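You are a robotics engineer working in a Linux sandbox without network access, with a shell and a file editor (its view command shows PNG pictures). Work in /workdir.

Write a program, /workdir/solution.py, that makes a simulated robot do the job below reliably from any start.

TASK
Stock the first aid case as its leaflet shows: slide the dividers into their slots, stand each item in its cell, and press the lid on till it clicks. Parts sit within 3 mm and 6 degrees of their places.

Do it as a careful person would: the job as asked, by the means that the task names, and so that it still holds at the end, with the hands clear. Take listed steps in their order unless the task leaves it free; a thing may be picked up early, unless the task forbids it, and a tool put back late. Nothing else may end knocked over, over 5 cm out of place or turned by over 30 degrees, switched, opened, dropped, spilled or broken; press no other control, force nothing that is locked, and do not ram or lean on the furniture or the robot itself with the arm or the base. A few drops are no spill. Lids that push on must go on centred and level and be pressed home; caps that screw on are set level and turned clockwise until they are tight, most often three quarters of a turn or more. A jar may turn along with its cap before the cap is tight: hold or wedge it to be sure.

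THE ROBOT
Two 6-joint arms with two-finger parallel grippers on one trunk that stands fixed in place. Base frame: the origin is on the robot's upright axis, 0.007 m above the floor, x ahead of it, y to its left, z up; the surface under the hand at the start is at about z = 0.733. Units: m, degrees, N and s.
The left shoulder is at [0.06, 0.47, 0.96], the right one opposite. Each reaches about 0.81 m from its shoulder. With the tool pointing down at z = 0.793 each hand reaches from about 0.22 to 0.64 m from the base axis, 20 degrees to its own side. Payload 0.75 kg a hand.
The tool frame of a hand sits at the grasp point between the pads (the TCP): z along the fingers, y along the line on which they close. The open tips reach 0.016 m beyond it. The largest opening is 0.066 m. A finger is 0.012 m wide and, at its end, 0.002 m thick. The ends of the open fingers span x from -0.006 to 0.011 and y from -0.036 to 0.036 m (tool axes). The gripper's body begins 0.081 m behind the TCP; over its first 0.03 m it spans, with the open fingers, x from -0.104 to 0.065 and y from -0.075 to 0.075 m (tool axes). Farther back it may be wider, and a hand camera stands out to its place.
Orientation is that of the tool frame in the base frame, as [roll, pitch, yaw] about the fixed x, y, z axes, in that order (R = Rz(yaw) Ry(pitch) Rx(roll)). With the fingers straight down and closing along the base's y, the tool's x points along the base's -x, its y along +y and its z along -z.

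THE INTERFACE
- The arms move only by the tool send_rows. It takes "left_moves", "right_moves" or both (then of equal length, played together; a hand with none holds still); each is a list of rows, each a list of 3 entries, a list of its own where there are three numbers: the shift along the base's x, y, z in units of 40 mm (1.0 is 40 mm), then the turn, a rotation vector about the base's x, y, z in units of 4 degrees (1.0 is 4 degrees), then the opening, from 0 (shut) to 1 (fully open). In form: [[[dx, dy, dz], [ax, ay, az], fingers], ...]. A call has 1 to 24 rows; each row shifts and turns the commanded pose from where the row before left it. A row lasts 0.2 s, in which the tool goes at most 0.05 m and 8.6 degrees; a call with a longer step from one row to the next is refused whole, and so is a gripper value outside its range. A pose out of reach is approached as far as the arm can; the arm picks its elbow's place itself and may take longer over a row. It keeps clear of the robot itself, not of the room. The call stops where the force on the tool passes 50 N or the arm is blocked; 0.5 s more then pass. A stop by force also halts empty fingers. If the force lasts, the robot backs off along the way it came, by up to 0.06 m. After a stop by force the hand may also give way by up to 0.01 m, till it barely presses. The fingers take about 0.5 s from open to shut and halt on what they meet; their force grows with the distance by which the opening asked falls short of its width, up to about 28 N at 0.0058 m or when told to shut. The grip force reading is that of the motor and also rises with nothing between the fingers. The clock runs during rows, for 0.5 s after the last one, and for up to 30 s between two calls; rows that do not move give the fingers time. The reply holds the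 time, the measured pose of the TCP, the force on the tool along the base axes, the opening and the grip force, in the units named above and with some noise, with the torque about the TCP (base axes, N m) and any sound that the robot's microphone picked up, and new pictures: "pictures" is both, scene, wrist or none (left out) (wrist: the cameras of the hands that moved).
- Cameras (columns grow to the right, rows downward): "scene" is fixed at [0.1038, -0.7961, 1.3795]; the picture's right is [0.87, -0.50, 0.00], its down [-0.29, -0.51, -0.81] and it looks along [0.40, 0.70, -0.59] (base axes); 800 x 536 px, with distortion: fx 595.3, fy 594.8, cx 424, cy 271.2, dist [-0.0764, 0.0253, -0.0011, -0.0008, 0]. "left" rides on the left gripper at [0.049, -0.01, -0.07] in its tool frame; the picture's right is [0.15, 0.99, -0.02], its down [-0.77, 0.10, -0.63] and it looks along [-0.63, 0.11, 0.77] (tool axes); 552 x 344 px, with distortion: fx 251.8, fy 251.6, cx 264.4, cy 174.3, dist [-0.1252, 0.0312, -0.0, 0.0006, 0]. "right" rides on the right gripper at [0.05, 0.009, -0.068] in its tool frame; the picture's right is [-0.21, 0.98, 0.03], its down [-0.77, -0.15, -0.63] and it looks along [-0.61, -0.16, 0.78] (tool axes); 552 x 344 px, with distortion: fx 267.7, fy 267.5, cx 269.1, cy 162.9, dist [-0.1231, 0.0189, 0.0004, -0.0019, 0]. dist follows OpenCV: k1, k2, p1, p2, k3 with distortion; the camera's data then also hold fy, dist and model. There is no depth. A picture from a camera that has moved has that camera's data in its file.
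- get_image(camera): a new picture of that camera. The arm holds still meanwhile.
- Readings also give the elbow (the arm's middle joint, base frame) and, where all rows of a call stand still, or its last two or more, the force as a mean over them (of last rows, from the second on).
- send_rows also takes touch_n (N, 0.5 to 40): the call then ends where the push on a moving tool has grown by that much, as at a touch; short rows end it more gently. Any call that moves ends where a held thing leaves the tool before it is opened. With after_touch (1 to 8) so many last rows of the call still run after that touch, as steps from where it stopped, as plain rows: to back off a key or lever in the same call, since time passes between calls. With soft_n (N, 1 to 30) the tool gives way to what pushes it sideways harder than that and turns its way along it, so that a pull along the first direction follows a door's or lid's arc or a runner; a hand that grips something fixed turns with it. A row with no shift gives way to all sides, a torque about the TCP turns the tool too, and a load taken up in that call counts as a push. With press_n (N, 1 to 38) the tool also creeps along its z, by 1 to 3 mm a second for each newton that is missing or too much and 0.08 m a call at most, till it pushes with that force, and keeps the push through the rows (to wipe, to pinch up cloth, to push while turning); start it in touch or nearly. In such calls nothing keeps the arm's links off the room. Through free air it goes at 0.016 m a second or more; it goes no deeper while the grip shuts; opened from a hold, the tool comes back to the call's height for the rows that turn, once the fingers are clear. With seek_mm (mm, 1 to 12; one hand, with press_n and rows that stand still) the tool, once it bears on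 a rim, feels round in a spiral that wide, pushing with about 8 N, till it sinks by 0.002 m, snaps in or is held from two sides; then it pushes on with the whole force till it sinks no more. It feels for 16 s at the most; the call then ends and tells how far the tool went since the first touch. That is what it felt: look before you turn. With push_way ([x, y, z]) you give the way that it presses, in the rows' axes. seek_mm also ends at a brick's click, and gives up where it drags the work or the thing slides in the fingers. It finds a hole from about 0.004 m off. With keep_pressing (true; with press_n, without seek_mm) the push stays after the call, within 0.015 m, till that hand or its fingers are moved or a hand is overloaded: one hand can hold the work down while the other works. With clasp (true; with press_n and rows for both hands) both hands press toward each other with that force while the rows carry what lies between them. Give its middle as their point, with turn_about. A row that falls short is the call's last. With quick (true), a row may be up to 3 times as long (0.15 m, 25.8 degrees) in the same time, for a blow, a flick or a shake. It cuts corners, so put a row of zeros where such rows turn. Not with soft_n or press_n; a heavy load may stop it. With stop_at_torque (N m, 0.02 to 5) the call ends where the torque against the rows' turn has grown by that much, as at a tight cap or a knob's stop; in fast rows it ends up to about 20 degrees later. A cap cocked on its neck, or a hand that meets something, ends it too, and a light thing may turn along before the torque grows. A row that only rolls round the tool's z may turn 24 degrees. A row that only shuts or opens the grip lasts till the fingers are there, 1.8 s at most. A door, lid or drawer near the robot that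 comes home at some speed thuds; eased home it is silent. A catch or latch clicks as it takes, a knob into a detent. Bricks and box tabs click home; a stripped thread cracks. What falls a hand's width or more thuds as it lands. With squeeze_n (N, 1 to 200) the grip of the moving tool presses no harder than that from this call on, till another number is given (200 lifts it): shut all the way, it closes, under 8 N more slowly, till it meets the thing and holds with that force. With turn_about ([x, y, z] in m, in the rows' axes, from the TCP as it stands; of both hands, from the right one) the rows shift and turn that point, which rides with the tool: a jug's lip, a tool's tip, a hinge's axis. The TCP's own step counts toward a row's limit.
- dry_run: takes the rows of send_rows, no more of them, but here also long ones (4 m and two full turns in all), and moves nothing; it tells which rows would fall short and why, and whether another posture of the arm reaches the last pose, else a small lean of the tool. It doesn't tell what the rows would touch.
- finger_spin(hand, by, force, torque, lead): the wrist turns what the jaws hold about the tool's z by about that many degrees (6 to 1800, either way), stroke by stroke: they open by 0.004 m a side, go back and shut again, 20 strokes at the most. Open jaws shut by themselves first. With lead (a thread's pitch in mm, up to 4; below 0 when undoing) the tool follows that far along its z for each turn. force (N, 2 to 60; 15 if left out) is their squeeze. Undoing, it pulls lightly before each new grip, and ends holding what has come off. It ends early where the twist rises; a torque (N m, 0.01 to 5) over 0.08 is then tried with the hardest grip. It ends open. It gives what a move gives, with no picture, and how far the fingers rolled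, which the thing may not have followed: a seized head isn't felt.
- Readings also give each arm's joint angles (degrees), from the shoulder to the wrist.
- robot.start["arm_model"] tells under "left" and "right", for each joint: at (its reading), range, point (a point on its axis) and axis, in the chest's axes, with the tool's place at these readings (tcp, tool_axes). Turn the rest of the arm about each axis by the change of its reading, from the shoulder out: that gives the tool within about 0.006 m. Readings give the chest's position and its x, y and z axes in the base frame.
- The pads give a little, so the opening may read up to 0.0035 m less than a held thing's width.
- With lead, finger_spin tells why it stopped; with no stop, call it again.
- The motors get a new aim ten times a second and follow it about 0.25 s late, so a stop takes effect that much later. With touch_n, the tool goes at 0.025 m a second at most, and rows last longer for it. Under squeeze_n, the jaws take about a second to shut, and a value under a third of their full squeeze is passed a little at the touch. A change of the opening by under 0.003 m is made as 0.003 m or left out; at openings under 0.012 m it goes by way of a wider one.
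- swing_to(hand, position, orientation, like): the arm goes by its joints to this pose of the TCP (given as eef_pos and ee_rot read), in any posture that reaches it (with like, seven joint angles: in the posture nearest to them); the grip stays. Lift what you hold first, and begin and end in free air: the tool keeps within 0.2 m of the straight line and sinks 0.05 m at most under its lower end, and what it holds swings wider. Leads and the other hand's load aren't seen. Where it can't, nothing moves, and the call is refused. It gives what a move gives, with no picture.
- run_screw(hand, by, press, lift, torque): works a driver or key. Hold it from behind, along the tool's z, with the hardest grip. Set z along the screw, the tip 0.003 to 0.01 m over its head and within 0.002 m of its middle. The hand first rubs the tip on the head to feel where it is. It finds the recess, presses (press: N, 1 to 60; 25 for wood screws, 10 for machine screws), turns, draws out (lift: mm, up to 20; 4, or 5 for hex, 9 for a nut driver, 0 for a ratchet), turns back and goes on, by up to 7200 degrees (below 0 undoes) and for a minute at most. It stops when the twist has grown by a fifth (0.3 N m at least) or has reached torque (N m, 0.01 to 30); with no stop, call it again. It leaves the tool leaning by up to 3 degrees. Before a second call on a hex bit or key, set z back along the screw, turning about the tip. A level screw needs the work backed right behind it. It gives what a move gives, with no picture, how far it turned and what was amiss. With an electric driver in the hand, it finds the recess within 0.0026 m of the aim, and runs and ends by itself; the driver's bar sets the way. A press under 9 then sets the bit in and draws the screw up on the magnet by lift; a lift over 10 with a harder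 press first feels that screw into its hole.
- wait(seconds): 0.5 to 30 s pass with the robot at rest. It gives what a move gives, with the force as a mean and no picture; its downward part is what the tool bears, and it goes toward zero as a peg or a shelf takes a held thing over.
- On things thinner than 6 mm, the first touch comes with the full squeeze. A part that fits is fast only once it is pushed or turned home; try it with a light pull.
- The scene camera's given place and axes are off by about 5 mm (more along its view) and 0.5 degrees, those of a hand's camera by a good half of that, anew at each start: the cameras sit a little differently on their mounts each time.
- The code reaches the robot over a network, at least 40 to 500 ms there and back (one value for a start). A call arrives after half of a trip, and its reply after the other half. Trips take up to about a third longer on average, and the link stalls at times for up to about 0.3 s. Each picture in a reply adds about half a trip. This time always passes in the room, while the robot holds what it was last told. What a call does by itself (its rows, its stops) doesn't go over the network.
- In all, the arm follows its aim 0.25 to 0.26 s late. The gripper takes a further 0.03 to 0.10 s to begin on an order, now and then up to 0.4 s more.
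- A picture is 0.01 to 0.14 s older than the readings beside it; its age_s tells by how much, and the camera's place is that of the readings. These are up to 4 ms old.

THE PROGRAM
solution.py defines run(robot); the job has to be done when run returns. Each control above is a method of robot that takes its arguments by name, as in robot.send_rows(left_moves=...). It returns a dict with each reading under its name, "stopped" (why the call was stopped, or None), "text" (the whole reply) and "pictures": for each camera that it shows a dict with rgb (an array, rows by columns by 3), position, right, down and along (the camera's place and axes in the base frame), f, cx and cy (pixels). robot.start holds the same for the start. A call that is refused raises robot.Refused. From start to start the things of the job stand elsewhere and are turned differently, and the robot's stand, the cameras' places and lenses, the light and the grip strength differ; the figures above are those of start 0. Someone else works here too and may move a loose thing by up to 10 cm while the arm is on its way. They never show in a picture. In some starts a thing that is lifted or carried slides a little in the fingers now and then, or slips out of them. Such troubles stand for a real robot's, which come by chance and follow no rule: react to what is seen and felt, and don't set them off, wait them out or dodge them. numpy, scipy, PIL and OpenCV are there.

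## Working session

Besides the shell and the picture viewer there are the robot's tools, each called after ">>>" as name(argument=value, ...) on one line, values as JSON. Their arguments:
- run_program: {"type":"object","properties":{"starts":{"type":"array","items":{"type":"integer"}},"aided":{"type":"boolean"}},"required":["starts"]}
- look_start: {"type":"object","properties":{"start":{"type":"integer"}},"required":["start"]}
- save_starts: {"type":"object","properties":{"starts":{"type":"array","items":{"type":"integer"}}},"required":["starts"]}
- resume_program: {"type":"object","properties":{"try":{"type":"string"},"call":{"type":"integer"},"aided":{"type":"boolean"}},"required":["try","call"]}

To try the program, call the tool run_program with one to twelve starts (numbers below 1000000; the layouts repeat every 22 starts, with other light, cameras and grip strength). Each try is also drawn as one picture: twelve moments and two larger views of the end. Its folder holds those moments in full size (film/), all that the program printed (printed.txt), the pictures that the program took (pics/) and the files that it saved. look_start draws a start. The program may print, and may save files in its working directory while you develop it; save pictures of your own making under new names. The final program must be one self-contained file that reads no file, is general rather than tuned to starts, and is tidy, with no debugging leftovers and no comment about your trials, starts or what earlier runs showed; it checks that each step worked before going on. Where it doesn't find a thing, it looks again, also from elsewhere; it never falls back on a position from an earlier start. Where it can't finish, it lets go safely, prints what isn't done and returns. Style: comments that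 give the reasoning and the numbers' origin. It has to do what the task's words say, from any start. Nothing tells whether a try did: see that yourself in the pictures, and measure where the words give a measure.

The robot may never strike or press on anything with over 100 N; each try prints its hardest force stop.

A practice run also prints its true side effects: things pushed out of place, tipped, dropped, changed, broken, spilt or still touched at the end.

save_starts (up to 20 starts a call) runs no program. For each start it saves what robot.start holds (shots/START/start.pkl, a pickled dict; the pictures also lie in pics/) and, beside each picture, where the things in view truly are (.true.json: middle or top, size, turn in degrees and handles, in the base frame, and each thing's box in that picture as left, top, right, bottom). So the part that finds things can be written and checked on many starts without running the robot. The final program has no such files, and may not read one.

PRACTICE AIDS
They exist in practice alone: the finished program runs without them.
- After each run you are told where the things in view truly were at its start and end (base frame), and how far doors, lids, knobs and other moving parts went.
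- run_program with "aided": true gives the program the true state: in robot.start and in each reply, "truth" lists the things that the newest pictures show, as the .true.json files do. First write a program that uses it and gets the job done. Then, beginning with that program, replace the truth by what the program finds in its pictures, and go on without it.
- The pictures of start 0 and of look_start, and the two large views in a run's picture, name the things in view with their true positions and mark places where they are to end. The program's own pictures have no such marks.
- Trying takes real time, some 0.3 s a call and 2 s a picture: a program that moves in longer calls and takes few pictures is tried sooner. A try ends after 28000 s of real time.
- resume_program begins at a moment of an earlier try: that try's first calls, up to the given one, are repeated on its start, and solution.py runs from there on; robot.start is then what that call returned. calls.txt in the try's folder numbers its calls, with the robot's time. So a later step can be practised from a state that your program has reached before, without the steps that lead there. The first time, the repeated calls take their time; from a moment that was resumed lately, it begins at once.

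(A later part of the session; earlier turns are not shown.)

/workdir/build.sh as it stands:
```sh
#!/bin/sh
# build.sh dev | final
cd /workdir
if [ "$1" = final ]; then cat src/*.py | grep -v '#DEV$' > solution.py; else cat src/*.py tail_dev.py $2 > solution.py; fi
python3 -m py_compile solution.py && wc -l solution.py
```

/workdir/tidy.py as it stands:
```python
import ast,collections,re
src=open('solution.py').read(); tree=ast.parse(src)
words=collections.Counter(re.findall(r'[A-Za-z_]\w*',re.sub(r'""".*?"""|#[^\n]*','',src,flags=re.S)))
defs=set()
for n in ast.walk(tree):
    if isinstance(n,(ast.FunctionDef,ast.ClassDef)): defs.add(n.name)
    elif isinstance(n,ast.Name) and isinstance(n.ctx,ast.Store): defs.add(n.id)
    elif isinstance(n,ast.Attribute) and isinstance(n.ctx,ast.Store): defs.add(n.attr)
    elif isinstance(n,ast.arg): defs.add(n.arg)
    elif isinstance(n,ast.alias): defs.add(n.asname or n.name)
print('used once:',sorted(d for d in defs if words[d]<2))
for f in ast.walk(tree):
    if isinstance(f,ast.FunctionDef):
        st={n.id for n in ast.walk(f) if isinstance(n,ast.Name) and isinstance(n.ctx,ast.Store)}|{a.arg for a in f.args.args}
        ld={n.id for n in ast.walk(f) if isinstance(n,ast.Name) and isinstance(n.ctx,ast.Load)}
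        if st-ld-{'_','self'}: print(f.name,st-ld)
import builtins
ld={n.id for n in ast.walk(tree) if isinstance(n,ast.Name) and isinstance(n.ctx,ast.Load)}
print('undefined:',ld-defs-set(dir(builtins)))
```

```bash
cd /workdir && ./build.sh final && python3 tidy.py; awk 'length>120' solution.py | head; cp solution.py final_v4.py; sed -n 1,440p solution.py
```

```text
2153 solution.py
used once: ['run']
undefined: {'mishap', 'trouble', 'refusal'}
"""Stocks the first aid case as its leaflet shows: the dividers, then the items, then the lid.

The arms are soft and their readings are some millimetres and degrees off, which is more than the parts
allow. So everything is located by matching its shape to the edges in the hands' pictures, and each fine
move is aimed from a close picture that shows the fingers, the part and its goal together.

1. Views of the case from all round calibrate each arm; then the leaflet is read and the parts are found.
2. The case is slid to where the arms reach all of its cells.
3. Each part is picked up, measured in the fingers, put in, and checked in fresh views. What has been
   moved or has slipped is searched for, and what sits badly is shifted in its cell or put in anew.
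4. After a last check of all items the lid is pressed on till its click is heard.
"""

import collections
import contextlib
import copy
import functools
import itertools

import cv2
import numpy as np
from scipy import linalg, ndimage
from scipy.sparse import csgraph
from scipy.spatial import ConvexHull
from scipy.spatial.transform import Rotation

MM = 0.001
DEG = np.pi / 180
UP = np.array([0.0, 0.0, 1.0])
OPEN = 66 * MM


class Stuck(Exception):
    """The job can't be finished."""


class Mishap(Stuck):
    """A step went wrong, but may be tried again."""


# ----------------------------------------------------------------------------
# Poses (4 x 4 matrices) and solids
# ----------------------------------------------------------------------------

def pose(place=(0, 0, 0), turn=(0, 0, 0)):
    """The pose with this origin and this rotation (a rotation vector or a matrix)."""
    out = np.eye(4)
    turn = np.asarray(turn, float)
    out[:3, :3] = turn if turn.ndim == 2 else cv2.Rodrigues(turn)[0]
    out[:3, 3] = place
    return out


def upright(x, y, z, yaw=0.0):
    return pose((x, y, z), (0, 0, yaw))


def inverse(frame):
    return pose(-frame[:3, :3].T @ frame[:3, 3], frame[:3, :3].T)


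def carry(frame, points):
    """Points given in a frame, in the coordinates that the frame is given in."""
    return np.asarray(points, float) @ frame[:3, :3].T + frame[:3, 3]


def yaw_of(frame):
    return np.arctan2(frame[1, 0] - frame[0, 1], frame[0, 0] + frame[1, 1])


def tilt_of(frame):
    return np.arccos(np.clip(frame[2, 2], -1, 1))


def wrap(angle, period=2 * np.pi):
    return (angle + period / 2) % period - period / 2


def nudged(frame, step):
    """The frame shifted by step[:3] and turned about its own origin by step[3:]."""
    return pose(frame[:3, 3] + step[:3], pose(turn=step[3:])[:3, :3] @ frame[:3, :3])


def step_to(origin, goal):
    """The step for which nudged(origin, step) is the goal."""
    turn = Rotation.from_matrix(goal[:3, :3] @ origin[:3, :3].T).as_rotvec()
    return np.r_[goal[:3, 3] - origin[:3, 3], turn]


def raised(frame, by):
    return pose((0, 0, by)) @ frame


def unit(vectors):
    return vectors / np.maximum(np.linalg.norm(vectors, axis=-1, keepdims=True), 1e-12)


def spread(shift, turn):
    return np.repeat([shift, turn], 3)


class Estimate:
    """Unknown numbers and how well they are known (a Kalman filter)."""

    def __init__(self, mean, deviations):
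        self.mean, self.covariance = np.array(mean, float), np.diag(np.square(deviations))

    def loosen(self, part, deviations):
        self.covariance[part, part] += np.diag(np.square(deviations))

    def surprise(self, terms, miss, noise):
        """By how many standard deviations a measurement misses what was expected."""
        return np.sqrt(miss @ np.linalg.solve(terms @ self.covariance @ terms.T + noise, miss))

    def update(self, terms, miss, noise):
        gain = np.linalg.solve(terms @ self.covariance @ terms.T + noise, terms @ self.covariance).T
        self.mean += gain @ miss
        kept = np.eye(len(self.mean)) - gain @ terms
        self.covariance = kept @ self.covariance @ kept.T + gain @ noise @ gain.T


class Solid:
    """A convex piece of one colour: the hull of the corners (given in mm)."""

    def __init__(self, colour, corners):
        self.colour = colour
        self.corners = np.asarray(corners, float) * MM
        self.middle = (self.corners.min(0) + self.corners.max(0)) / 2
        self.radius = np.linalg.norm(self.corners - self.middle, axis=1).max()
        hull = ConvexHull(self.corners)
        self.planes = np.unique(hull.equations.round(7), axis=0)
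        ends, faces = [], []
        for i, (triangle, neighbours) in enumerate(zip(hull.simplices, hull.neighbors)):
            for k, j in enumerate(neighbours):
                if i < j and hull.equations[i, :3] @ hull.equations[j, :3] < 0.9999:
                    ends.append(self.corners[np.delete(triangle, k)])
                    faces.append(hull.equations[[i, j]])
        self.edge_ends, self.edge_faces = np.array(ends), np.array(faces)

    def depth(self, eye, rays):
        """How far each unit ray goes till it meets the solid (inf where it misses)."""
        out = np.full(len(rays), np.inf)
        to_middle = self.middle - eye
        near = np.flatnonzero(to_middle @ to_middle - (rays @ to_middle) ** 2 < self.radius ** 2)
        if len(near):
            slope = rays[near] @ self.planes[:, :3].T + 1e-12
            reach = -(self.planes[:, :3] @ eye + self.planes[:, 3]) / slope
            enter = np.where(slope < 0, reach, 0).max(1)
            leave = np.where(slope > 0, reach, np.inf).min(1)
            out[near] = np.where(enter < leave, enter, np.inf)
        return out

    def distance(self, points):
        """A lower bound of each point's distance from the solid; below zero inside it."""
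        return (points @ self.planes[:, :3].T + self.planes[:, 3]).max(1)


@functools.lru_cache(maxsize=None)
def skin_of(solids, spacing):
    """Points on the solids' surfaces, about so far apart."""
    points = [solid.corners for solid in solids]
    for solid in solids:
        for triangle in solid.corners[ConvexHull(solid.corners).simplices]:
            steps = int(3 * np.ptp(triangle, axis=0).max() / spacing) + 1
            a, b = np.triu_indices(steps + 1)
            points.append(np.c_[a, b - a, steps - b] @ triangle / steps)
    points = np.concatenate(points)
    return points[np.unique(np.round(points / spacing), axis=0, return_index=True)[1]]


def block(colour, xs, ys, zs):
    return Solid(colour, list(itertools.product(xs, ys, zs)))


def bevelled(colour, xs, ys, zs, bevel):
    corners = np.array(list(itertools.product(xs, ys, zs)))
    inward = np.sign(corners.mean(0) - corners) * bevel
    return Solid(colour, np.concatenate([corners + inward * (1 - axis) for axis in np.eye(3)]))


def drum(colour, *rings):
    """A round solid about z through the rings (diameter, height)."""
    angles = np.arange(32) * np.pi / 16
    return Solid(colour, [(d / 2 * np.cos(a), d / 2 * np.sin(a), z) for d, z in rings for a in angles])


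def span(size):
    return -size / 2, size / 2


class Thing:
    """Solids that move as one, and where they are believed to be."""

    def __init__(self, name, solids, frame=None):
        self.name, self.solids, self.frame = name, tuple(solids), frame
        self.corners = np.concatenate([solid.corners for solid in solids])
        self.edge_ends = np.concatenate([solid.edge_ends for solid in solids])
        self.edge_faces = np.concatenate([solid.edge_faces for solid in solids])
        self.size = np.ptp(self.corners, axis=0)
        self.colour = solids[0].colour
        self.sign = self        # the shape by which it is spotted from above

    def at(self, frame):
        twin = copy.copy(self)
        twin.frame = frame
        return twin

    @property
    def place(self):
        return self.frame[:3, 3]

    @property
    def middle(self):
        return carry(self.frame, self.corners.min(0) + self.size / 2)

    @property
    def inner_points(self):
        """Points spread through the parts that have the thing's main colour."""
        points = self.corners.min(0) + self.size * np.random.default_rng(0).random((1500, 3))
        inside = [solid.distance(points) < 0 for solid in self.solids if solid.colour == self.colour]
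        return carry(self.frame, points[np.any(inside, 0)])

    def outline(self, eye):
        """The ends of the edges that can show from the eye: silhouettes and creases."""
        normals = self.edge_faces[..., :3]
        facing = normals @ carry(inverse(self.frame), eye) + self.edge_faces[..., 3] > 0
        sharp = np.sum(normals[:, 0] * normals[:, 1], 1) < 0.6
        return carry(self.frame, self.edge_ends[(facing[:, 0] != facing[:, 1]) | (facing[:, 0] & sharp)])

    def distance(self, points):
        local = carry(inverse(self.frame), points)
        return np.min([solid.distance(local) for solid in self.solids], axis=0)


def cast(things, eye, rays):
    """How far each ray goes till it meets one of the things, and the colour there ('' for none)."""
    depths, colours = np.full(len(rays), np.inf), np.full(len(rays), '', 'U8')
    for thing in things:
        local_eye, local_rays = carry(inverse(thing.frame), eye), rays @ thing.frame[:3, :3]
        for solid in thing.solids:
            depth = solid.depth(local_eye, local_rays)
            nearer = depth < depths
            depths[nearer], colours[nearer] = depth[nearer], solid.colour
    return depths, colours


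# ----------------------------------------------------------------------------
# The hand and the kit. Sizes are in mm, as measured on them with the hands' cameras.
# Each part's origin is in the middle of its foot.
# ----------------------------------------------------------------------------

DOWN = np.diag([-1.0, 1.0, -1.0])       # fingers down, the hand's camera toward the robot
TIP = np.array([3.5, 0, 16]) * MM       # the middle of the fingers' ends, in the tool's frame
# The gripper's rail, motor and spare bracket, each with some 4 mm added for safety.
HAND = (block('hidden', span(76), span(158), (-115, -77)), block('hidden', span(68), span(76), (-230, -115)),
        block('hidden', (-108, -34), span(52), (-144, -86)))
CAMERA = (block('hidden', span(28), span(26), (-24, 2)),)      # in its own frame
DECK = Thing('deck', [block('hidden', (0, 180), span(1400), (0, 835))], np.eye(4))      # that the arms stand on


def hand_pose(place, heading, lean=0.0, sideways=0.0):
    """The tool pointing down, its tip swung by `lean` toward `heading`; it closes across that."""
    turn = pose(turn=(0, 0, heading)) @ pose(turn=(sideways, 0, 0)) @ pose(turn=(0, -lean, 0))
    return pose(place, turn[:3, :3] @ DOWN)


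def lean_of(tools):
    return np.arctan2(-tools[..., 2, 0], -tools[..., 2, 2])


@functools.lru_cache(maxsize=None)
def make_fingers(gap):
    """In the tool's frame. The fingers are wedges, and only their tips close on each other."""
    wedge = [(x, y, 16) for x in (-1.3, 8.4) for y in (0, 2.2)]
    wedge += [(x, y, -40) for x in (-21.1, 19.9) for y in (5.4, 25.8)]
    root = [(x, y, -40) for x in (-21.1, 21) for y in (5.4, 26)]
    root += [(x, y, z) for x in (-27, 29) for y in (6, 29) for z in (-47, -81)]
    return Thing('fingers', [Solid(colour, [(x, side * (gap / 2 + y), z) for x, y, z in corners])
                             for side in (-1, 1) for colour, corners in (('finger', wedge), ('hidden', root))])


PLAY = 11 * MM      # by which the fingers are wider apart than what they go round


class Part(Thing):
    """A thing to be handled, with all poses of the tool (`grips`, in its frame) that can hold it.

    A hold is the place that the fingers' ends pass by `depth`, the hand's heading (degrees), the
    width there, and how much less it is liked than the best. The hand may lean in each, also
    `sideways`. `turns` are the rotations that leave the part looking the same, and `falls` the
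    axes about which it can topple. It is held with `squeeze` newtons at most, and weighs about `weight`.
    """

    def __init__(self, name, solids, holds, sideways=(0,), depth=0, turns=2, falls='', squeeze=200, weight=0.3):
        super().__init__(name, solids)
        self.kind = self.squeezed = self
        self.squeeze, self.weight = squeeze, weight
        self.give = 0.0         # by how much it is narrower in the fingers
        self.turns = np.array([upright(0, 0, 0, 2 * np.pi * k / turns) for k in range(turns)])
        self.rests = [np.eye(4)]
        for axis in falls:
            turn = pose(turn=np.eye(3)['xy'.index(axis)] * 90 * DEG)
            corners = carry(turn, self.corners)
            self.rests.append(pose(-corners.min(0) - np.ptp(corners, axis=0) * [0.5, 0.5, 0]) @ turn)
        ways = np.array([(*place, *rest, lean, side) for place, *rest in holds
                         for lean in range(-140, 141, 5) for side in sideways])
        self.grips = np.array([hand_pose(way[:3] * MM, *way[[3, 6, 7]] * DEG) for way in ways])
        self.grips = self.grips @ pose(depth * MM * UP - TIP)
        self.widths, self.drawbacks = ways[:, 4] * MM, ways[:, 5]
        # Fingers that lean sideways need more room on their way down.
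        self.openings = self.widths + PLAY + 3 * depth * MM * np.abs(ways[:, 7] * DEG)
        self.plain = (ways[:, 5] == 0) & np.isin(ways[:, 6], (0, 15, 25, 35, 40, 45, 50)) & (ways[:, 7] % 10 == 0)

    @property
    def soft(self):
        return self.kind.give > 0

    @property
    def dented(self):
        return self.solids is not self.kind.solids


PITCH, UNITS = 25, 10           # each row of the case is ten units long, with slots between them
ROW = 35.1                      # from the spine's middle to a row's
FLOOR, RIM = 6, 36              # heights in the case
FAR, NEAR = 1, -1               # the rows; the near one lies along the wall with the label


def make_case():
    """x runs to the right and y away from the label; grey ribs with chamfers form the slots."""
    length, width = 249.6, 128.2    # inside
    solids = [block('white', span(length), span(width), (2.6, FLOOR))]
    holds = [((side * 128.3, y, 21), 90, 7, 1.5) for side in (-1, 1) for y in (-45, -25, 25)]       # end walls
    for k in range(UNITS):
        left, right = (k - UNITS / 2) * PITCH + np.array([1.85, PITCH - 1.85])
        profile = [(x, z) for x in (left, right) for z in (FLOOR, RIM - 3)]
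        profile += [(left + 1.6, RIM), (right - 1.6, RIM)]
        for ys in (span(20), (width / 2 - 4.4, width / 2), (-width / 2, 4.4 - width / 2)):
            solids.append(Solid('rib', [(x, y, z) for y in ys for x, z in profile]))
        if k:
            solids.append(block('white', (left - 5.3, left + 1.6), span(12.2), (FLOOR, RIM)))
        holds.append((((left + right) / 2, 0, 18), 0, 20, abs(k - 4.5) / 4))                    # spine
    for side in (-1, 1):
        for out, zs in ((np.array([0, 2.5]), (2.6, RIM)), (np.array([2.5, 7]), (26.6, 27.2))):  # wall, flange
            solids.append(block('white', span(length + 2 * out[1]), side * (width / 2 + out), zs))
            solids.append(block('white', side * (length / 2 + out), span(width + 2 * out[0]), zs))
    return Part('case', solids, holds)


def carton(name, colour, length, height):
    """Held above the case's rim and its own middle, gently enough for card; a thin one also by its faces."""
    holds = [((0, 0, 37), 0, 43.6, 0), ((0, 0, height - 12), 0, 43.6, 0.4)]
    holds += [((0, 0, 49), 90, length, 0.6)] * (length < 20)
    solids = [block(shade, span(length), span(43.6), np.multiply(zs, height))
              for shade, zs in ((colour, (0.3, 1)), ('label', (0.1, 0.3)), (colour, (0, 0.1)))]
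    return Part(name, solids, holds, (-15, -7, 0, 7, 15), falls='xy', squeeze=5)


def round_item(name, colour, width, band, top, *cap, squeeze=7):
    """The label has a white `band` between these heights; `top` gives the body's upper rings."""
    solids = [drum(colour, (width, band[1]), *top), drum('label', (width, band[0]), (width, band[1])),
              drum(colour, (width - 8 * bool(cap), 0), (width - 3 * bool(cap), band[0])), *cap]
    holds = [((0, 0, 37), 0, width, 0), ((0, 0, 43), 0, width, 0.4)]
    return Part(name, solids, holds, turns=24, falls='y', squeeze=squeeze)


def dented_roll(length, width):
    """The roll is so soft that even the lightest grip leaves it dented, with an oval top to go by."""
    ends, half = drum('beige', (width, 42), (width, 54)).corners / MM, ((length - width) / 2, 0, 0)
    top = np.r_[ends - half, ends + half]
    foot = np.r_[top[top[:, 2] < 43], drum('beige', (41.6, 0), (41.6, 10)).corners / MM]
    return Solid('beige', top), Solid('hidden', foot)


def make_bandage():
    roll = round_item('elastic bandage', 'beige', 41.6, (20.3, 34.8), [(41.6, 55)], squeeze=1.1)
    roll.give, roll.squeezed = 19 * MM, copy.copy(roll)
    Thing.__init__(roll.squeezed, roll.name, dented_roll(40.6, 30))
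    roll.squeezed.turns = DIVIDER.turns
    return roll


def make_tray(xs, ys):
    return Thing('tray', [block('white', xs, ys, (6, 8))])


CASE = make_case()
DIVIDER = Part('divider', [block('orange', span(2.9), span(57), (0, 28.6)),
                           block('orange', span(2.9), span(25.4), (28.6, 43.7))],
               [((0, 0, 30), 90, 2.9, 0), ((0, 0, 36), 90, 2.9, 0.4), ((0, 0, 37), 0, 25.4, 4)],
               falls='y', weight=0.05)
ITEMS = [
    carton('exam glove box', 'purple', 65.6, 62),
    carton('gauze pad box', 'green', 65.6, 58),
    carton('bandage strip box', 'red', 16.7, 66),
    carton('alcohol wipe box', 'yellow', 16.7, 60),
    round_item('burn gel jar', 'pink', 42.3, (6, 14), [(42.3, 40), (41, 42)], drum('pink', (41.8, 42), (41.8, 55.7))),
    round_item('cotton ball jar', 'grey', 42.3, (6, 14), [(42.3, 41), (41, 43)],
               drum('grey', (41.8, 43), (41.8, 55.7))),
    make_bandage(),
    round_item('cold spray can', 'teal', 40, (6.5, 16.8), [(40, 49), (37, 53)], drum('teal', (38, 53), (38, 72.2))),
    round_item('eye wash bottle', 'blue', 39.6, (5.5, 15.6), [(39.6, 45.6), (33.6, 50.2)],
               drum('blue', (25.6, 50.2), (25.6, 67.9))),
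    round_item('iodine bottle', 'brown', 38.6, (6.1, 16.3), [(38.6, 46.8), (34, 52.6)],
               drum('black', (23.7, 52.6), (23.7, 69.9))),
]
DENTS = [Thing('elastic bandage', dented_roll(length, width))
         for length in (38.5, 40.5, 42.5) for width in (26, 28, 30, 32, 34)]
LID = Part('lid', [bevelled('green', span(99.6), span(15.5), (75.2, 86.5), 1.7)]
           + [bevelled('green', (side * 39, side * 49.8), span(15.5), (56.7, 78.2), 1.7) for side in (-1, 1)]
           + [block('clear', span(262.7), span(140), (0, 58.4))],
           [((0, 0, 80), 0, 15.5, 0)], range(-30, 31, 10), depth=12, weight=2.5)
LID.sign = Thing('lid', LID.solids[:3])
LID_SEAT = pose((0, 0, 27 * MM))     # on the case's flange
TRAY_FLOOR = 4 * MM
TRAYS = {'left': make_tray(span(284), span(254)), 'right': make_tray(span(290), span(318))}     # roughly

SHEET = pose(turn=(60 * DEG, 0, 0))     # the leaflet leans back; y runs up the sheet
PANEL = SHEET @ pose((134.5 * MM, 64.3 * MM, 0))     # its drawing of the stocked case from above
PANEL_SCALE = 0.464
LEAFLET = Thing('leaflet', [Solid(colour, carry(SHEET, list(itertools.product(*sides)))) for colour, *sides in (
    ('white', span(421.4), (0, 301), (-1, 0)), ('rib', (73.3, 195.8), (31.4, 97.2), (0, 0.1)))])
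LEAFLET.sign = Thing('leaflet', [block('white', span(421), (0, 24), (0, 6))])
# Till they have been seen, things may stand anywhere round the case, and the leaflet behind it.
UNSEEN = Thing('unseen', [block('hidden', span(1400), span(700), (0, 95)),
                          Solid('hidden', [(x, y, z) for x in span(560) for y, z in ((100, 0), (250, 270), (400, 0))])])
# The items' colours in print, over the mean red, green and blue of the whole drawing.
INKS = {'purple': (1.14, 0.99, 1.31), 'green': (0.92, 1.20, 0.96), 'red': (1.26, 0.76, 0.69),
        'yellow': (1.33, 1.25, 0.70), 'pink': (1.36, 1.05, 1.21), 'grey': (0.99, 1.00, 1.04),
        'beige': (0.94, 0.88, 0.78), 'teal': (0.61, 1.09, 1.14), 'blue': (0.62, 0.82, 1.14),
        'brown': (0.77, 0.70, 0.67)}


# ----------------------------------------------------------------------------
# Seeing: known shapes are matched to the pictures' edges; colour only tells them apart
# ----------------------------------------------------------------------------

# Hue and its leeway (degrees), least and most saturation, with the case's white as neutral.
COLOURS = {
    'white': (0, 180, 0.0, 0.16), 'rib': (0, 180, 0.0, 0.3), 'finger': (0, 180, 0.0, 1.0),
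```

```bash
cd /workdir && sed -n 440,900p solution.py
```

```text
    'white': (0, 180, 0.0, 0.16), 'rib': (0, 180, 0.0, 0.3), 'finger': (0, 180, 0.0, 1.0),
    'clear': (0, 180, 0.0, 0.35), 'label': (0, 180, 0.0, 0.3),
    'grey': (0, 180, 0.0, 0.09), 'black': (0, 180, 0.0, 0.25), 'orange': (23, 11, 0.45, 1.0),
    'red': (2, 11, 0.37, 1.0), 'pink': (322, 26, 0.17, 0.55), 'brown': (16, 12, 0.27, 0.8),
    'beige': (39, 13, 0.17, 0.42), 'yellow': (51, 12, 0.3, 1.0), 'green': (127, 14, 0.23, 1.0),
    'teal': (181, 14, 0.33, 1.0), 'blue': (217, 11, 0.33, 1.0), 'purple': (273, 14, 0.21, 1.0),
}
DARKNESS = {'finger': 2, 'rib': 1}      # darker than the background, and than white
GRID = 1.5 * MM                         # of the maps seen from above


def sample(image, pixels, method=cv2.INTER_LINEAR):
    """The image's values at a two-dimensional array of pixel positions."""
    return cv2.remap(image, pixels.astype(np.float32), None, method, borderMode=cv2.BORDER_REPLICATE)


def likeness(rgb, colour):
    """How well each pixel goes with the colour, from 0 to 1."""
    hue, saturation, _ = cv2.split(cv2.cvtColor(np.maximum(rgb, 0) + np.float32(6), cv2.COLOR_RGB2HSV))
    middle, leeway, least, most = COLOURS[colour]
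    off_hue = np.maximum(np.abs(wrap(hue - middle, 360)) - leeway, 0) / 10
    off_saturation = np.maximum(np.maximum(least - saturation, saturation - most), 0) / 0.08
    return np.exp(-off_hue ** 2 - off_saturation ** 2)


class View:
    """A picture from a hand's camera, and where that hand was."""

    def __init__(self, arm, picture):
        self.arm, self.angles, self.gap = arm, arm.angles, arm.gap
        self.raw = np.asarray(picture['rgb'])
        self.focal = np.array([picture['f'], picture['fy']])
        self.centre = np.array([picture['cx'], picture['cy']])
        self.distortion = np.array(picture['dist'], float)
        self.refresh()

    def refresh(self, tool=None):
        """Takes up what is known by now of the arm and its camera."""
        self.rgb = (self.raw / self.arm.white).astype(np.float32)
        self.tool = self.arm.true_pose(self.angles) if tool is None else tool
        self.frame = self.tool @ self.arm.mount
        self.eye = self.frame[:3, 3]
        self.fingers = make_fingers(round(self.gap / MM)).at(self.tool)

    def project(self, points):
        local = carry(inverse(self.frame), points)
        x, y = np.moveaxis(local[..., :2] / np.maximum(local[..., 2:], 1e-4), -1, 0)
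        k1, k2, p1, p2, k3 = self.distortion
        r2 = np.minimum(x * x + y * y, 3.0)     # the lens model holds only a little beyond the corners
        gain = 1 + r2 * (k1 + r2 * (k2 + r2 * k3)) + 2 * (p1 * np.clip(y, -2, 2) + p2 * np.clip(x, -2, 2))
        return np.stack([x * gain + p2 * r2, y * gain + p1 * r2], -1) * self.focal + self.centre

    def rays(self, pixels):
        flat = cv2.undistortPointsIter(((pixels - self.centre) / self.focal).reshape(-1, 1, 2), np.eye(3),
                                       self.distortion, None, None, (3, 20, 1e-7))[:, 0]
        return unit(np.c_[flat, np.ones(len(flat))]) @ self.frame[:3, :3].T

    def holds(self, pixels, border=3):
        return np.all((pixels > border) & (pixels < np.array(self.raw.shape[1::-1]) - 1 - border), -1)

    def open_sight(self):
        """At a quarter of the picture's size: 1 where the fingers aren't in the way."""
        pixels = np.stack(np.meshgrid(*[np.arange(0.0, size, 4) for size in self.raw.shape[1::-1]]), -1)
        clear = np.isinf(cast([self.fingers], self.eye, self.rays(pixels))[0])
        return cv2.erode(clear.reshape(pixels.shape[:2]).astype(np.float32), np.ones((3, 3)))

    def rectified(self, points):
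        """The picture drawn on a grid of points, and where it really shows them."""
        pixels = self.project(points)
        return sample(self.rgb, pixels), sample(self.open_sight, pixels / 4) * self.holds(pixels)


class Outline:
    """Points on the edges of a thing that show in a view, some pixels apart."""

    def __init__(self, view, thing, others):
        self.view, self.count = view, 0
        ends = thing.outline(view.eye)
        lengths = np.linalg.norm(np.cross(*unit(ends - view.eye).swapaxes(0, 1)), axis=1) * view.focal[0]
        points, along = spaced(ends, lengths, np.clip(lengths.sum() / 300, 2, 6))
        pixels = view.project(points)
        inside = view.holds(pixels)
        if not inside.any():
            return
        points, along, pixels = points[inside], along[inside], pixels[inside]
        slopes = (view.project(points[:, None] + 1e-5 * np.eye(3)) - pixels[:, None]) / 1e-5
        normals = unit(np.einsum('nk,nkj->nj', along, slopes))[:, ::-1] * [1, -1]
        across = pixels + np.array([-1.5, -0.1, 0.1, 1.5])[:, None, None] * normals
        hiders = [] if thing.name == 'fingers' else [view.fingers, *others]
        depths, colours = (a.reshape(4, -1) for a in cast([thing], view.eye, view.rays(across)))
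        hidden = cast(hiders, view.eye, view.rays(pixels + (across[::3] - pixels) * 2))[0].reshape(2, -1)
        distances = np.linalg.norm(points - view.eye, axis=1)
        # An edge shows where the colour changes or the surface bends, unless another lies too near.
        bent = np.abs(depths[0] + depths[3] - 2 * distances) > 0.5 * distances / view.focal[0]
        keep = (depths[1:3].max(0) > distances - MM) & (depths[1:3].min(0) > distances - 3 * MM)
        keep &= (hidden.min(0) > distances) & (colours[0] == colours[1]) & (colours[2] == colours[3])
        keep &= (bent | (colours[0] != colours[3])) & np.all(colours != 'hidden', 0) & np.any(colours != '', 0)
        keep &= (colours[0] != colours[3]) | ~np.isin(colours[0], list(DARKNESS))
        self.count, self.pixels, self.normals = keep.sum(), pixels[keep], normals[keep]
        self.colours, self.points = colours[::3, keep], points[keep]
        shifts = np.einsum('nkj,nj->nk', slopes[keep], self.normals)
        self.terms = np.c_[shifts, np.cross(self.points - thing.place, shifts)]     # pixels per step

    def edges(self, reach):
        """Along each normal: offsets, the contrast of an edge there (or 0), and how well its colours fit."""
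        offsets = np.arange(-reach - 1.5, reach + 1.6, 0.5)
        strips = sample(self.view.rgb, self.pixels[:, None] + offsets[:, None] * self.normals[:, None],
                        cv2.INTER_CUBIC)
        change = ndimage.gaussian_filter1d(strips, 1.2, axis=1, order=1, mode='nearest')[:, 3:-3]
        contrast = np.linalg.norm(change, axis=2)
        fitting = np.ones_like(contrast)
        for before, after in set(zip(*self.colours)):
            rows = (self.colours[0] == before) & (self.colours[1] == after)
            for colour, other, part in ((before, after, slice(0, -6)), (after, before, slice(6, None))):
                like = likeness(strips[rows, part], colour or other)
                fitting[rows] *= 0.2 + 0.8 * (like if colour else 1 - like)
            fitting[rows] *= change[rows].sum(2) * (DARKNESS.get(before, 0) - DARKNESS.get(after, 0)) >= 0
        low, peak, high = contrast[:, :-2], contrast[:, 1:-1], contrast[:, 2:]
        between = np.clip(0.25 * (low - high) / np.minimum(low - 2 * peak + high, -1e-6), -0.25, 0.25)
        return offsets[4:-4] + between, peak * ((peak >= high) & (peak > low) & (peak > 3)), fitting[:, 1:-1]

    def search(self, reach):
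        """How far along each normal the likeliest edge lies, and how well its colours fit (0 for none)."""
        offsets, contrast, fitting = self.edges(reach)
        best = np.arange(self.count), (np.sqrt(contrast) * fitting * np.exp(-(offsets / reach) ** 2 / 2)).argmax(1)
        return offsets[best], fitting[best] * (contrast[best] > 0)


def outlines_of(thing, views, others):
    return [outline for view in views if (outline := Outline(view, thing, others)).count]


def spaced(ends, lengths, spacing):
    """Evenly spaced points on line segments, and the segments' directions there."""
    totals = np.cumsum(lengths)
    marks = np.arange(spacing / 2, totals[-1], spacing)
    edge = np.searchsorted(totals, marks)
    along = ends[edge, 1] - ends[edge, 0]
    return ends[edge, 0] + along * ((totals[edge] - marks) / lengths[edge])[:, None], unit(along)


ON_TABLE = np.diag([10 * MM, 10 * MM, 1.5 * MM, 0, 0, 10 * DEG])
ANYHOW = np.diag(spread(20 * MM, 5 * DEG))


class Fit:
    """A thing moved till its edges lie on those in the views.

    The columns of `freedom` are the steps by which its pose may be off. `support` is the share of
    its outline that the pictures confirm, `covariance` how well that fixes its pose.
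    """

    def __init__(self, thing, views, others=(), freedom=ON_TABLE, reaches=(5, 3, 2), amounts=(0,) * 6):
        self.views, self.others, self.thing = views, others, thing.at(nudged(thing.frame, freedom @ amounts))
        for reach in reaches:
            self.support, self.merit, self.count, self.covariance = 0.0, 0.0, 0, freedom @ freedom.T
            if not (outlines := outlines_of(self.thing, views, others)):
                return
            terms = np.concatenate([outline.terms for outline in outlines]) @ freedom
            offsets, fitting = map(np.concatenate, zip(*(outline.search(reach) for outline in outlines)))
            offsets, self.count = offsets + terms @ amounts, len(terms)
            # Neighbours err alike, so a view counts as 40 points at most, good to half a pixel.
            worth = (fitting > 0) * min(1, 40 * len(outlines) / self.count) / 0.5 ** 2
            for scale in np.array([0.6, 0.4, 0.3, 0.2, 0.2]) * reach:
                weights = worth / (1 + ((offsets - terms @ amounts) / scale) ** 2)
                normal = terms.T @ (terms * weights[:, None]) + np.eye(6)
                amounts = np.linalg.solve(normal, terms.T @ (weights * offsets))
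            self.thing.frame = nudged(thing.frame, freedom @ amounts)
            self.covariance = freedom @ np.linalg.solve(normal, freedom.T)
            hits = np.exp(-((offsets - terms @ amounts) / 1.2) ** 2) / (self.count + 5)
            self.support, self.merit = hits @ (fitting > 0), hits @ np.sqrt(fitting) - unlikelihood(amounts)

    def colouring(self):
        """How well the pixels that the thing covers go with its colours. Glare leaves that open."""
        total, count = 0.0, 1e-9
        for view in self.views:
            for colour, rgb in covered(view, self.thing, self.others).items():
                glare = (rgb * view.arm.white).max(1) > 245
                total, count = total + np.maximum(likeness(rgb[None], colour), 0.6 * glare).sum(), count + len(rgb)
        return total / count

    @property
    def quality(self):
        return self.support * self.colouring

    @property
    def evidence(self):
        """Also counts how much is in view, as any straight edge confirms a sliver of a big thing."""
        return (self.support - 0.25) * self.colouring * self.count

    @property
    def confirmed(self):
        """Stray edges alone give a support of 0.2 to 0.4; a clear outline makes up for washed-out colours."""
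        return self.support > 0.42 and self.colouring > np.interp(self.support, (0.42, 0.6, 0.72), (0.57, 0.4, 0.2))


def unlikelihood(amounts):
    return 0.015 * np.log1p(np.square(amounts)).sum(-1)


def best_fit(thing, views, others, freedom):
    """A fit that isn't caught by stray edges: a swarm of poses settles on ever less blurred ones."""
    starts = [np.zeros(6)]
    if outlines := outlines_of(thing, views, others):
        terms = np.concatenate([outline.terms for outline in outlines]) @ freedom
        reach = int(np.clip(2 * np.linalg.norm(terms, axis=1).mean(), 8, 48))
        _, contrast, fitting = map(np.concatenate, zip(*(outline.edges(reach) for outline in outlines)))
        chance = np.random.default_rng(0)
        rows = chance.permutation(len(terms))[:250]
        terms, marks = terms[rows], np.pad(np.sqrt(fitting * np.minimum(contrast / 8, 1))[rows], ((0, 0), (9, 9)))
        swarms = chance.normal(size=(6, 200, 6)) * np.linspace(0.4, 1.4, 6)[:, None, None]
        for blur in np.geomspace(reach / 5, 0.8, 12):
            size = 2 * int(3 * blur) + 1
            hill = np.exp(-np.linspace(-1.5, 1.5, size) ** 2)[None] - 1
            blurred = ndimage.grey_dilation(marks, structure=hill, mode='constant')
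            cells = np.clip((2 * swarms @ terms.T + marks.shape[1] / 2).astype(int), 0, marks.shape[1] - 1)
            scores = blurred[np.arange(len(terms)), cells].mean(2) - unlikelihood(swarms)
            fittest = np.take_along_axis(swarms, np.argsort(-scores)[:, :20, None], 1)
            scatter = np.linalg.cholesky(np.linalg.inv(12 * terms.T @ terms / len(terms) / blur ** 2 + 4 * np.eye(6)))
            swarms = np.tile(fittest, (1, 10, 1)) + chance.normal(size=swarms.shape) @ scatter.T
        for start in fittest[np.argsort(-scores.max(1))[:4], 0]:
            if np.all(np.abs((starts - start) @ terms.T).mean(1) > 0.7):
                starts.append(start)
    return max((Fit(thing, views, others, freedom, (4, 3, 2), start) for start in starts), key=lambda fit: fit.merit)


def blended_fit(thing, shapes, views, others, freedom):
    """A fit of a thing that may have any of these shapes. Each counts for its place by how well it fits."""
    fits = [best_fit(shape.at(thing.frame), views, others, freedom) for shape in shapes]
    weights = np.exp([fit.merit / 0.03 for fit in fits])
    best, middle = fits[weights.argmax()], np.average([fit.thing.middle for fit in fits], 0, weights)
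    best.thing = thing.at(pose(middle - best.thing.middle) @ best.thing.frame)
    return best


def covered(view, thing, others=()):
    """For each of the thing's colours, samples of the picture where that colour should show."""
    corners = np.clip(view.project(carry(thing.frame, thing.corners)), 0, np.array(view.raw.shape[1::-1]) - 1)
    pixels = np.stack(np.meshgrid(*np.linspace(corners.min(0), corners.max(0), 36).T), -1)
    rays = view.rays(pixels)
    depths, colours = cast([thing], view.eye, rays)
    shown = (depths < cast([view.fingers, *others], view.eye, rays)[0]) & (colours != 'hidden')
    rgb = sample(view.rgb, pixels).reshape(-1, 3)
    return {colour: rgb[shown & (colours == colour)] for colour in set(colours[shown])}


class Scan:
    """Looks for shapes in a square of the table, in the views redrawn as from above.

    A thing's top edges fall on each other in all views when these are drawn at the edges' height.
    """

    def __init__(self, views, middle, half_width):
        self.views, self.levels = views, {}
        steps = np.arange(-half_width, half_width, GRID)
        self.places = np.stack(np.meshgrid(middle[0] + steps, middle[1] + steps, indexing='ij'), -1)

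    def level(self, height):
        """Each view at that height with its share in each cell, and the edges' mean orientation."""
        key = round(height / (2 * MM))
        if key not in self.levels:
            points = np.dstack([self.places, np.full(self.places.shape[:2], key * 2 * MM)])
            images, shown = zip(*(view.rectified(points) for view in self.views))
            shares = (np.array(shown) / (np.sum(shown, 0) + 0.4)).astype(np.float32)
            edges = 0
            for image, share in zip(images, shares):
                smooth = cv2.GaussianBlur(np.log(image + 25), (0, 0), 0.7)
                slope = cv2.Sobel(smooth, -1, 0, 1) + 1j * cv2.Sobel(smooth, -1, 1, 0)
                edges = edges + share * (slope ** 2).sum(2) / ((np.abs(slope) ** 2).sum(2) + 0.1)
            self.levels[key] = images, shares, cv2.GaussianBlur(np.dstack([edges.real, edges.imag]), (0, 0), 0.8)
        return self.levels[key]

    @staticmethod
    def summed(image, offsets, weights):
        """For each cell, the weighted sum of the image at these offsets (complex) from it."""
        cells = np.round(np.array([offsets.real, offsets.imag]) / GRID).astype(int)
        half = np.abs(cells).max(1, keepdims=True)
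        kernel = np.zeros(2 * half[:, 0] + 1, np.float32)
        np.add.at(kernel, tuple(cells + half), weights)
        return cv2.filter2D(image, -1, kernel, borderType=cv2.BORDER_CONSTANT)

    def candidates(self, thing, yaws, count):
        """The likeliest poses of the thing, which is given at its height over the base's origin."""
        eye, sign = 1000 * UP, thing.sign.at(thing.frame)
        ends = sign.outline(eye)
        rim, along = spaced(ends, np.linalg.norm(np.diff(ends[..., :2], axis=1)[:, 0], axis=1), GRID)
        beside = rim + np.array([-0.5, 0.5])[:, None, None] * MM * unit(np.cross(along, UP))
        depths, colours = (a.reshape(2, -1) for a in cast([sign], eye, unit(beside.reshape(-1, 3) - eye)))
        tops = np.maximum(eye[2] - depths, 0)
        shows = (colours[0] != colours[1]) | (np.abs(tops[0] - tops[1]) > 4 * MM)
        shows &= np.abs(tops.max(0) - rim[:, 2]) < MM
        rim, normals = rim[shows], unit(along[shows, :2]) @ [1j, -1]
        layers = [(rim[part, :2] @ [1, 1j], normals[part] ** 2 / len(rim), self.level(rim[part, 2].mean())[2])
                  for part in by_height(rim, 8 * MM)]
        body = sign.inner_points
        fills = []
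        for part in by_height(body, 12 * MM):
            images, shares, _ = self.level(body[part, 2].mean())
            like = sum(share * likeness(image, thing.colour) for image, share in zip(images, shares))
            fills.append((body[part, :2] @ [1, 1j], like))
        scores = []
        for turn in np.exp(1j * np.asarray(yaws)):
            edges = sum(self.summed(image[..., 0], points * turn, (weights * turn ** 2).real)
                        + self.summed(image[..., 1], points * turn, (weights * turn ** 2).imag)
                        for points, weights, image in layers)
            colour = sum(self.summed(like, points * turn, 1 / len(body)) for points, like in fills)
            scores.append(edges * (0.05 + colour))
        best, which = np.max(scores, 0), np.argmax(scores, 0)
        peaks = np.argwhere((best == ndimage.maximum_filter(best, 11)) & (best > 0))
        peaks = sorted(map(tuple, peaks), key=lambda cell: -best[cell])[:count]
        return [thing.at(upright(*self.places[cell], 0, yaws[which[cell]]) @ thing.frame) for cell in peaks]


def by_height(points, step):
    """Masks that sort the points into layers from the top down; scant layers are left out."""
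    layers = ((points[:, 2].max() - points[:, 2]) // step).astype(int)
    return [layers == k for k in np.flatnonzero(np.bincount(layers) > 0.1 * len(points))]


# ----------------------------------------------------------------------------
# The arms
# ----------------------------------------------------------------------------

# The ranges in the robot's arm model, a little less for the lead against friction; neither the elbow
# nor the wrist gets straight. Plans keep a reserve for corrections; the elbow's is 15 mm of reach.
JOINT_LIMITS = np.array([[-122, 122], [-60, 80.5], [10, 165], [-154, 154], [7, 123], [-169, 169]]) * DEG
RESERVE = np.array([2, 2.5, 17, 4, 4, 5]) * DEG
SOFTNESS = np.array([0.15, 0.2, 0.17, 0.3, 0.3, 0]) * DEG     # by how much a joint gives at least for each N m
EASY_LEVER = 0.51       # up to this the shoulder's motor bears the lid with ease


class Chain:
    """An arm's six joints, with all angles zero when it points straight up."""

    def __init__(self, start, side):
        model = start['arm_model'][side]
        shoulder, elbow, wrist = np.array(model['point'])[[1, 3, 5]]
        self.lengths = np.linalg.norm(np.diff([shoulder, elbow, wrist, model['tcp']], axis=0), axis=1)
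        self.shoulder = shoulder + start['chest position']

    def forward(self, angles):
        """The tool's pose at these joint angles, and its Jacobian."""
        upper, fore, hand = self.lengths
        tool, points, axes = pose(self.shoulder), [], []
        for angle, axis, length in zip(angles, (2, 1, 1, 2, 1, 2), (0, upper, fore, 0, hand, 0)):
            points.append(tool[:3, 3])
            axes.append(tool[:3, axis])
            tool = tool @ pose(turn=np.eye(3)[axis] * angle) @ pose((0, 0, length))
        return tool, np.c_[np.cross(axes, tool[:3, 3] - points), axes].T

    def wrist(self, tools):
        """The wrist's centre, from the shoulder."""
        return tools[..., :3, 3] - self.lengths[2] * tools[..., :3, 2] - self.shoulder

    def lever(self, tools):
        """How far out from the shoulder the hand's weight hangs."""
        return np.linalg.norm(tools[..., :2, :] @ [0, 0, -0.15, 1] - self.shoulder[:2], axis=-1)

    def angles(self, tools):
        """The joint angles, elbow up, for one pose of the tool or many."""
        upper, fore, _ = self.lengths
        x, y, z = np.moveaxis(self.wrist(tools), -1, 0)
        bend = np.arccos(np.clip((x * x + y * y + z * z - upper ** 2 - fore ** 2) / (2 * upper * fore), -1, 1))
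        swing = np.arctan2(y, x)
        lift = np.arctan2(np.hypot(x, y), z) - np.arctan2(fore * np.sin(bend), upper + fore * np.cos(bend))
        forearm = Rotation.from_euler('ZY', np.stack([swing, lift + bend], -1).reshape(-1, 2))
        rest = forearm.inv().as_matrix().reshape(tools[..., :3, :3].shape) @ tools[..., :3, :3]
        return np.stack([swing, lift, bend, np.arctan2(rest[..., 1, 2], rest[..., 0, 2]),
                         np.arccos(np.clip(rest[..., 2, 2], -1, 1)),
                         np.arctan2(rest[..., 2, 1], -rest[..., 2, 0])], -1)

    def slack(self, tools):
        """The angle that the most strained joint has to spare beyond its reserve."""
        angles = self.angles(tools)
        return (np.minimum(angles - JOINT_LIMITS[:, 0], JOINT_LIMITS[:, 1] - angles) - RESERVE).min(-1)

    def reaches(self, tool):
        angles = self.angles(tool)
        return np.all(angles == np.clip(angles, *JOINT_LIMITS.T))

    def within_reach(self, tool):
        """The pose drawn level toward the shoulder as far as the arm's length asks."""
        wrist = self.wrist(tool)
        reach = np.sqrt((self.lengths[:2].sum() * np.cos(JOINT_LIMITS[2, 0] / 2)) ** 2 - wrist[2] ** 2)
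        return pose(wrist * [1, 1, 0] * min(0, reach / np.hypot(*wrist[:2]) - 1)) @ tool

    def line(self, origin, goal, pace):
        """Poses that take the tool along a straight line, eased at both ends.

        It turns as the joints would take it, so that none of them runs into its stop, and it never sinks fast.
        """
        first, last = self.angles(origin), self.angles(goal)
        way = goal[:3, 3] - origin[:3, 3]
        steps = int(np.ceil(max(1, np.linalg.norm(way) / pace, -way[2] / 0.016, np.abs(last - first).max() / (8 * DEG),
                                np.linalg.norm(step_to(origin, goal)[3:]) / (200 * DEG * pace))))
        return [self.within_reach(pose(origin[:3, 3] + share * way,
                                       self.forward(first + share * (last - first))[0][:3, :3]))
                for share in np.cumsum([0.5] + [1] * (steps - 1) + [0.5]) / steps]


class Drive:
    """Sends an arm along poses, leading each joint by what friction and weight hold it back.

    That lag is learned from every free move, as the sum of: the offset between the robot's
    commanded pose and the one kept here (6), a dead band in each joint (6), a dead band that
    grows with the joint's load (6), a sag that does so (6), and what a held weight (1) adds to these.
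    """

    def __init__(self, robot, side):
        self.robot, self.side, self.chain = robot, side, Chain(robot.start, side)
        self.heard = ''
        self.read(robot.start)
        self.command, self.opening, self.way = self.reading, OPEN, np.zeros(6)
        self.lag = Estimate(
            np.r_[0, 0, -4 * MM, DEG * np.array([0, .7, 0, .12, .35, .22, .12, .1, .15,
                                                 0, .6, .4, 0, 0, 0, 0, 1.8, 1.6, 0, 0, 0]), 0],
            np.r_[[3 * MM] * 3, DEG * np.repeat([.5, .08, .3, .4], [3, 6, 6, 6]), 0])

    def read(self, reply):
        turn = Rotation.from_euler('xyz', reply[f'{self.side}_ee_rot'], degrees=True)
        self.reply, self.gap = reply, reply[f'{self.side}_finger_gap']
        self.reading = pose(reply[f'{self.side}_eef_pos'], turn.as_matrix())
        self.angles = self.chain.angles(self.reading)
        self.force = np.array(reply[f'{self.side}_force'])
        self.heard += str(reply.get('heard') or '')

    def lead(self, angles):
        """The command that brings the arm to these angles, and how it changes with the lag's numbers."""
        tool, jacobian = self.chain.forward(angles)
        lever = jacobian.T @ np.r_[UP, np.cross(-0.15 * tool[:3, 2], UP)]    # of the hand's weight
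        laden = (lever + 0.27 * self.way * np.abs(lever)) * 0.45 * DEG       # for each newton
        joints = np.c_[np.diag(self.way), np.diag(self.way * np.abs(lever)), np.diag(lever), laden]
        shift, turn, lags = np.split(self.lag.mean, [3, 6])
        return (pose(shift) @ self.chain.forward(angles + joints @ lags)[0] @ pose(turn=turn),
                np.c_[linalg.block_diag(np.eye(3), tool[:3, :3]), jacobian @ joints])

    def play(self, path, free=True, stride=0.048, **options):
        """Runs through these joint angles, by `stride` a row at most. False if it doesn't get through.

        A move that isn't `free` may meet something, so nothing is learned from it.
        """
        before = angles = self.angles
        steps = []
        for wanted in np.clip(np.reshape(path, (-1, 6)), *JOINT_LIMITS.T):
            self.way = np.clip(self.way + (wanted - angles) / (0.03 * DEG), -1, 1)
            angles = wanted
            command = self.lead(wanted)[0]
            step, self.command = step_to(self.command, command), command
            parts = 1 + int(max(np.linalg.norm(step[:3]) / stride, np.linalg.norm(step[3:]) / (8.3 * DEG)))
            steps += [step / parts] * parts
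        # A last row at rest lets the arm arrive before the picture is taken.
        rows = [[(step[:3] / 0.04).tolist(), (step[3:] / (4 * DEG)).tolist(), self.opening / OPEN]
                for step in steps + [np.zeros(6)]]
        pictures = options.pop('pictures', 'none')
        while rows:
            batch, rows = rows[:24], rows[24:]
            try:
                self.read(self.robot.send_rows(**{f'{self.side}_moves': batch}, **options,
                                               pictures='none' if rows else pictures))
```

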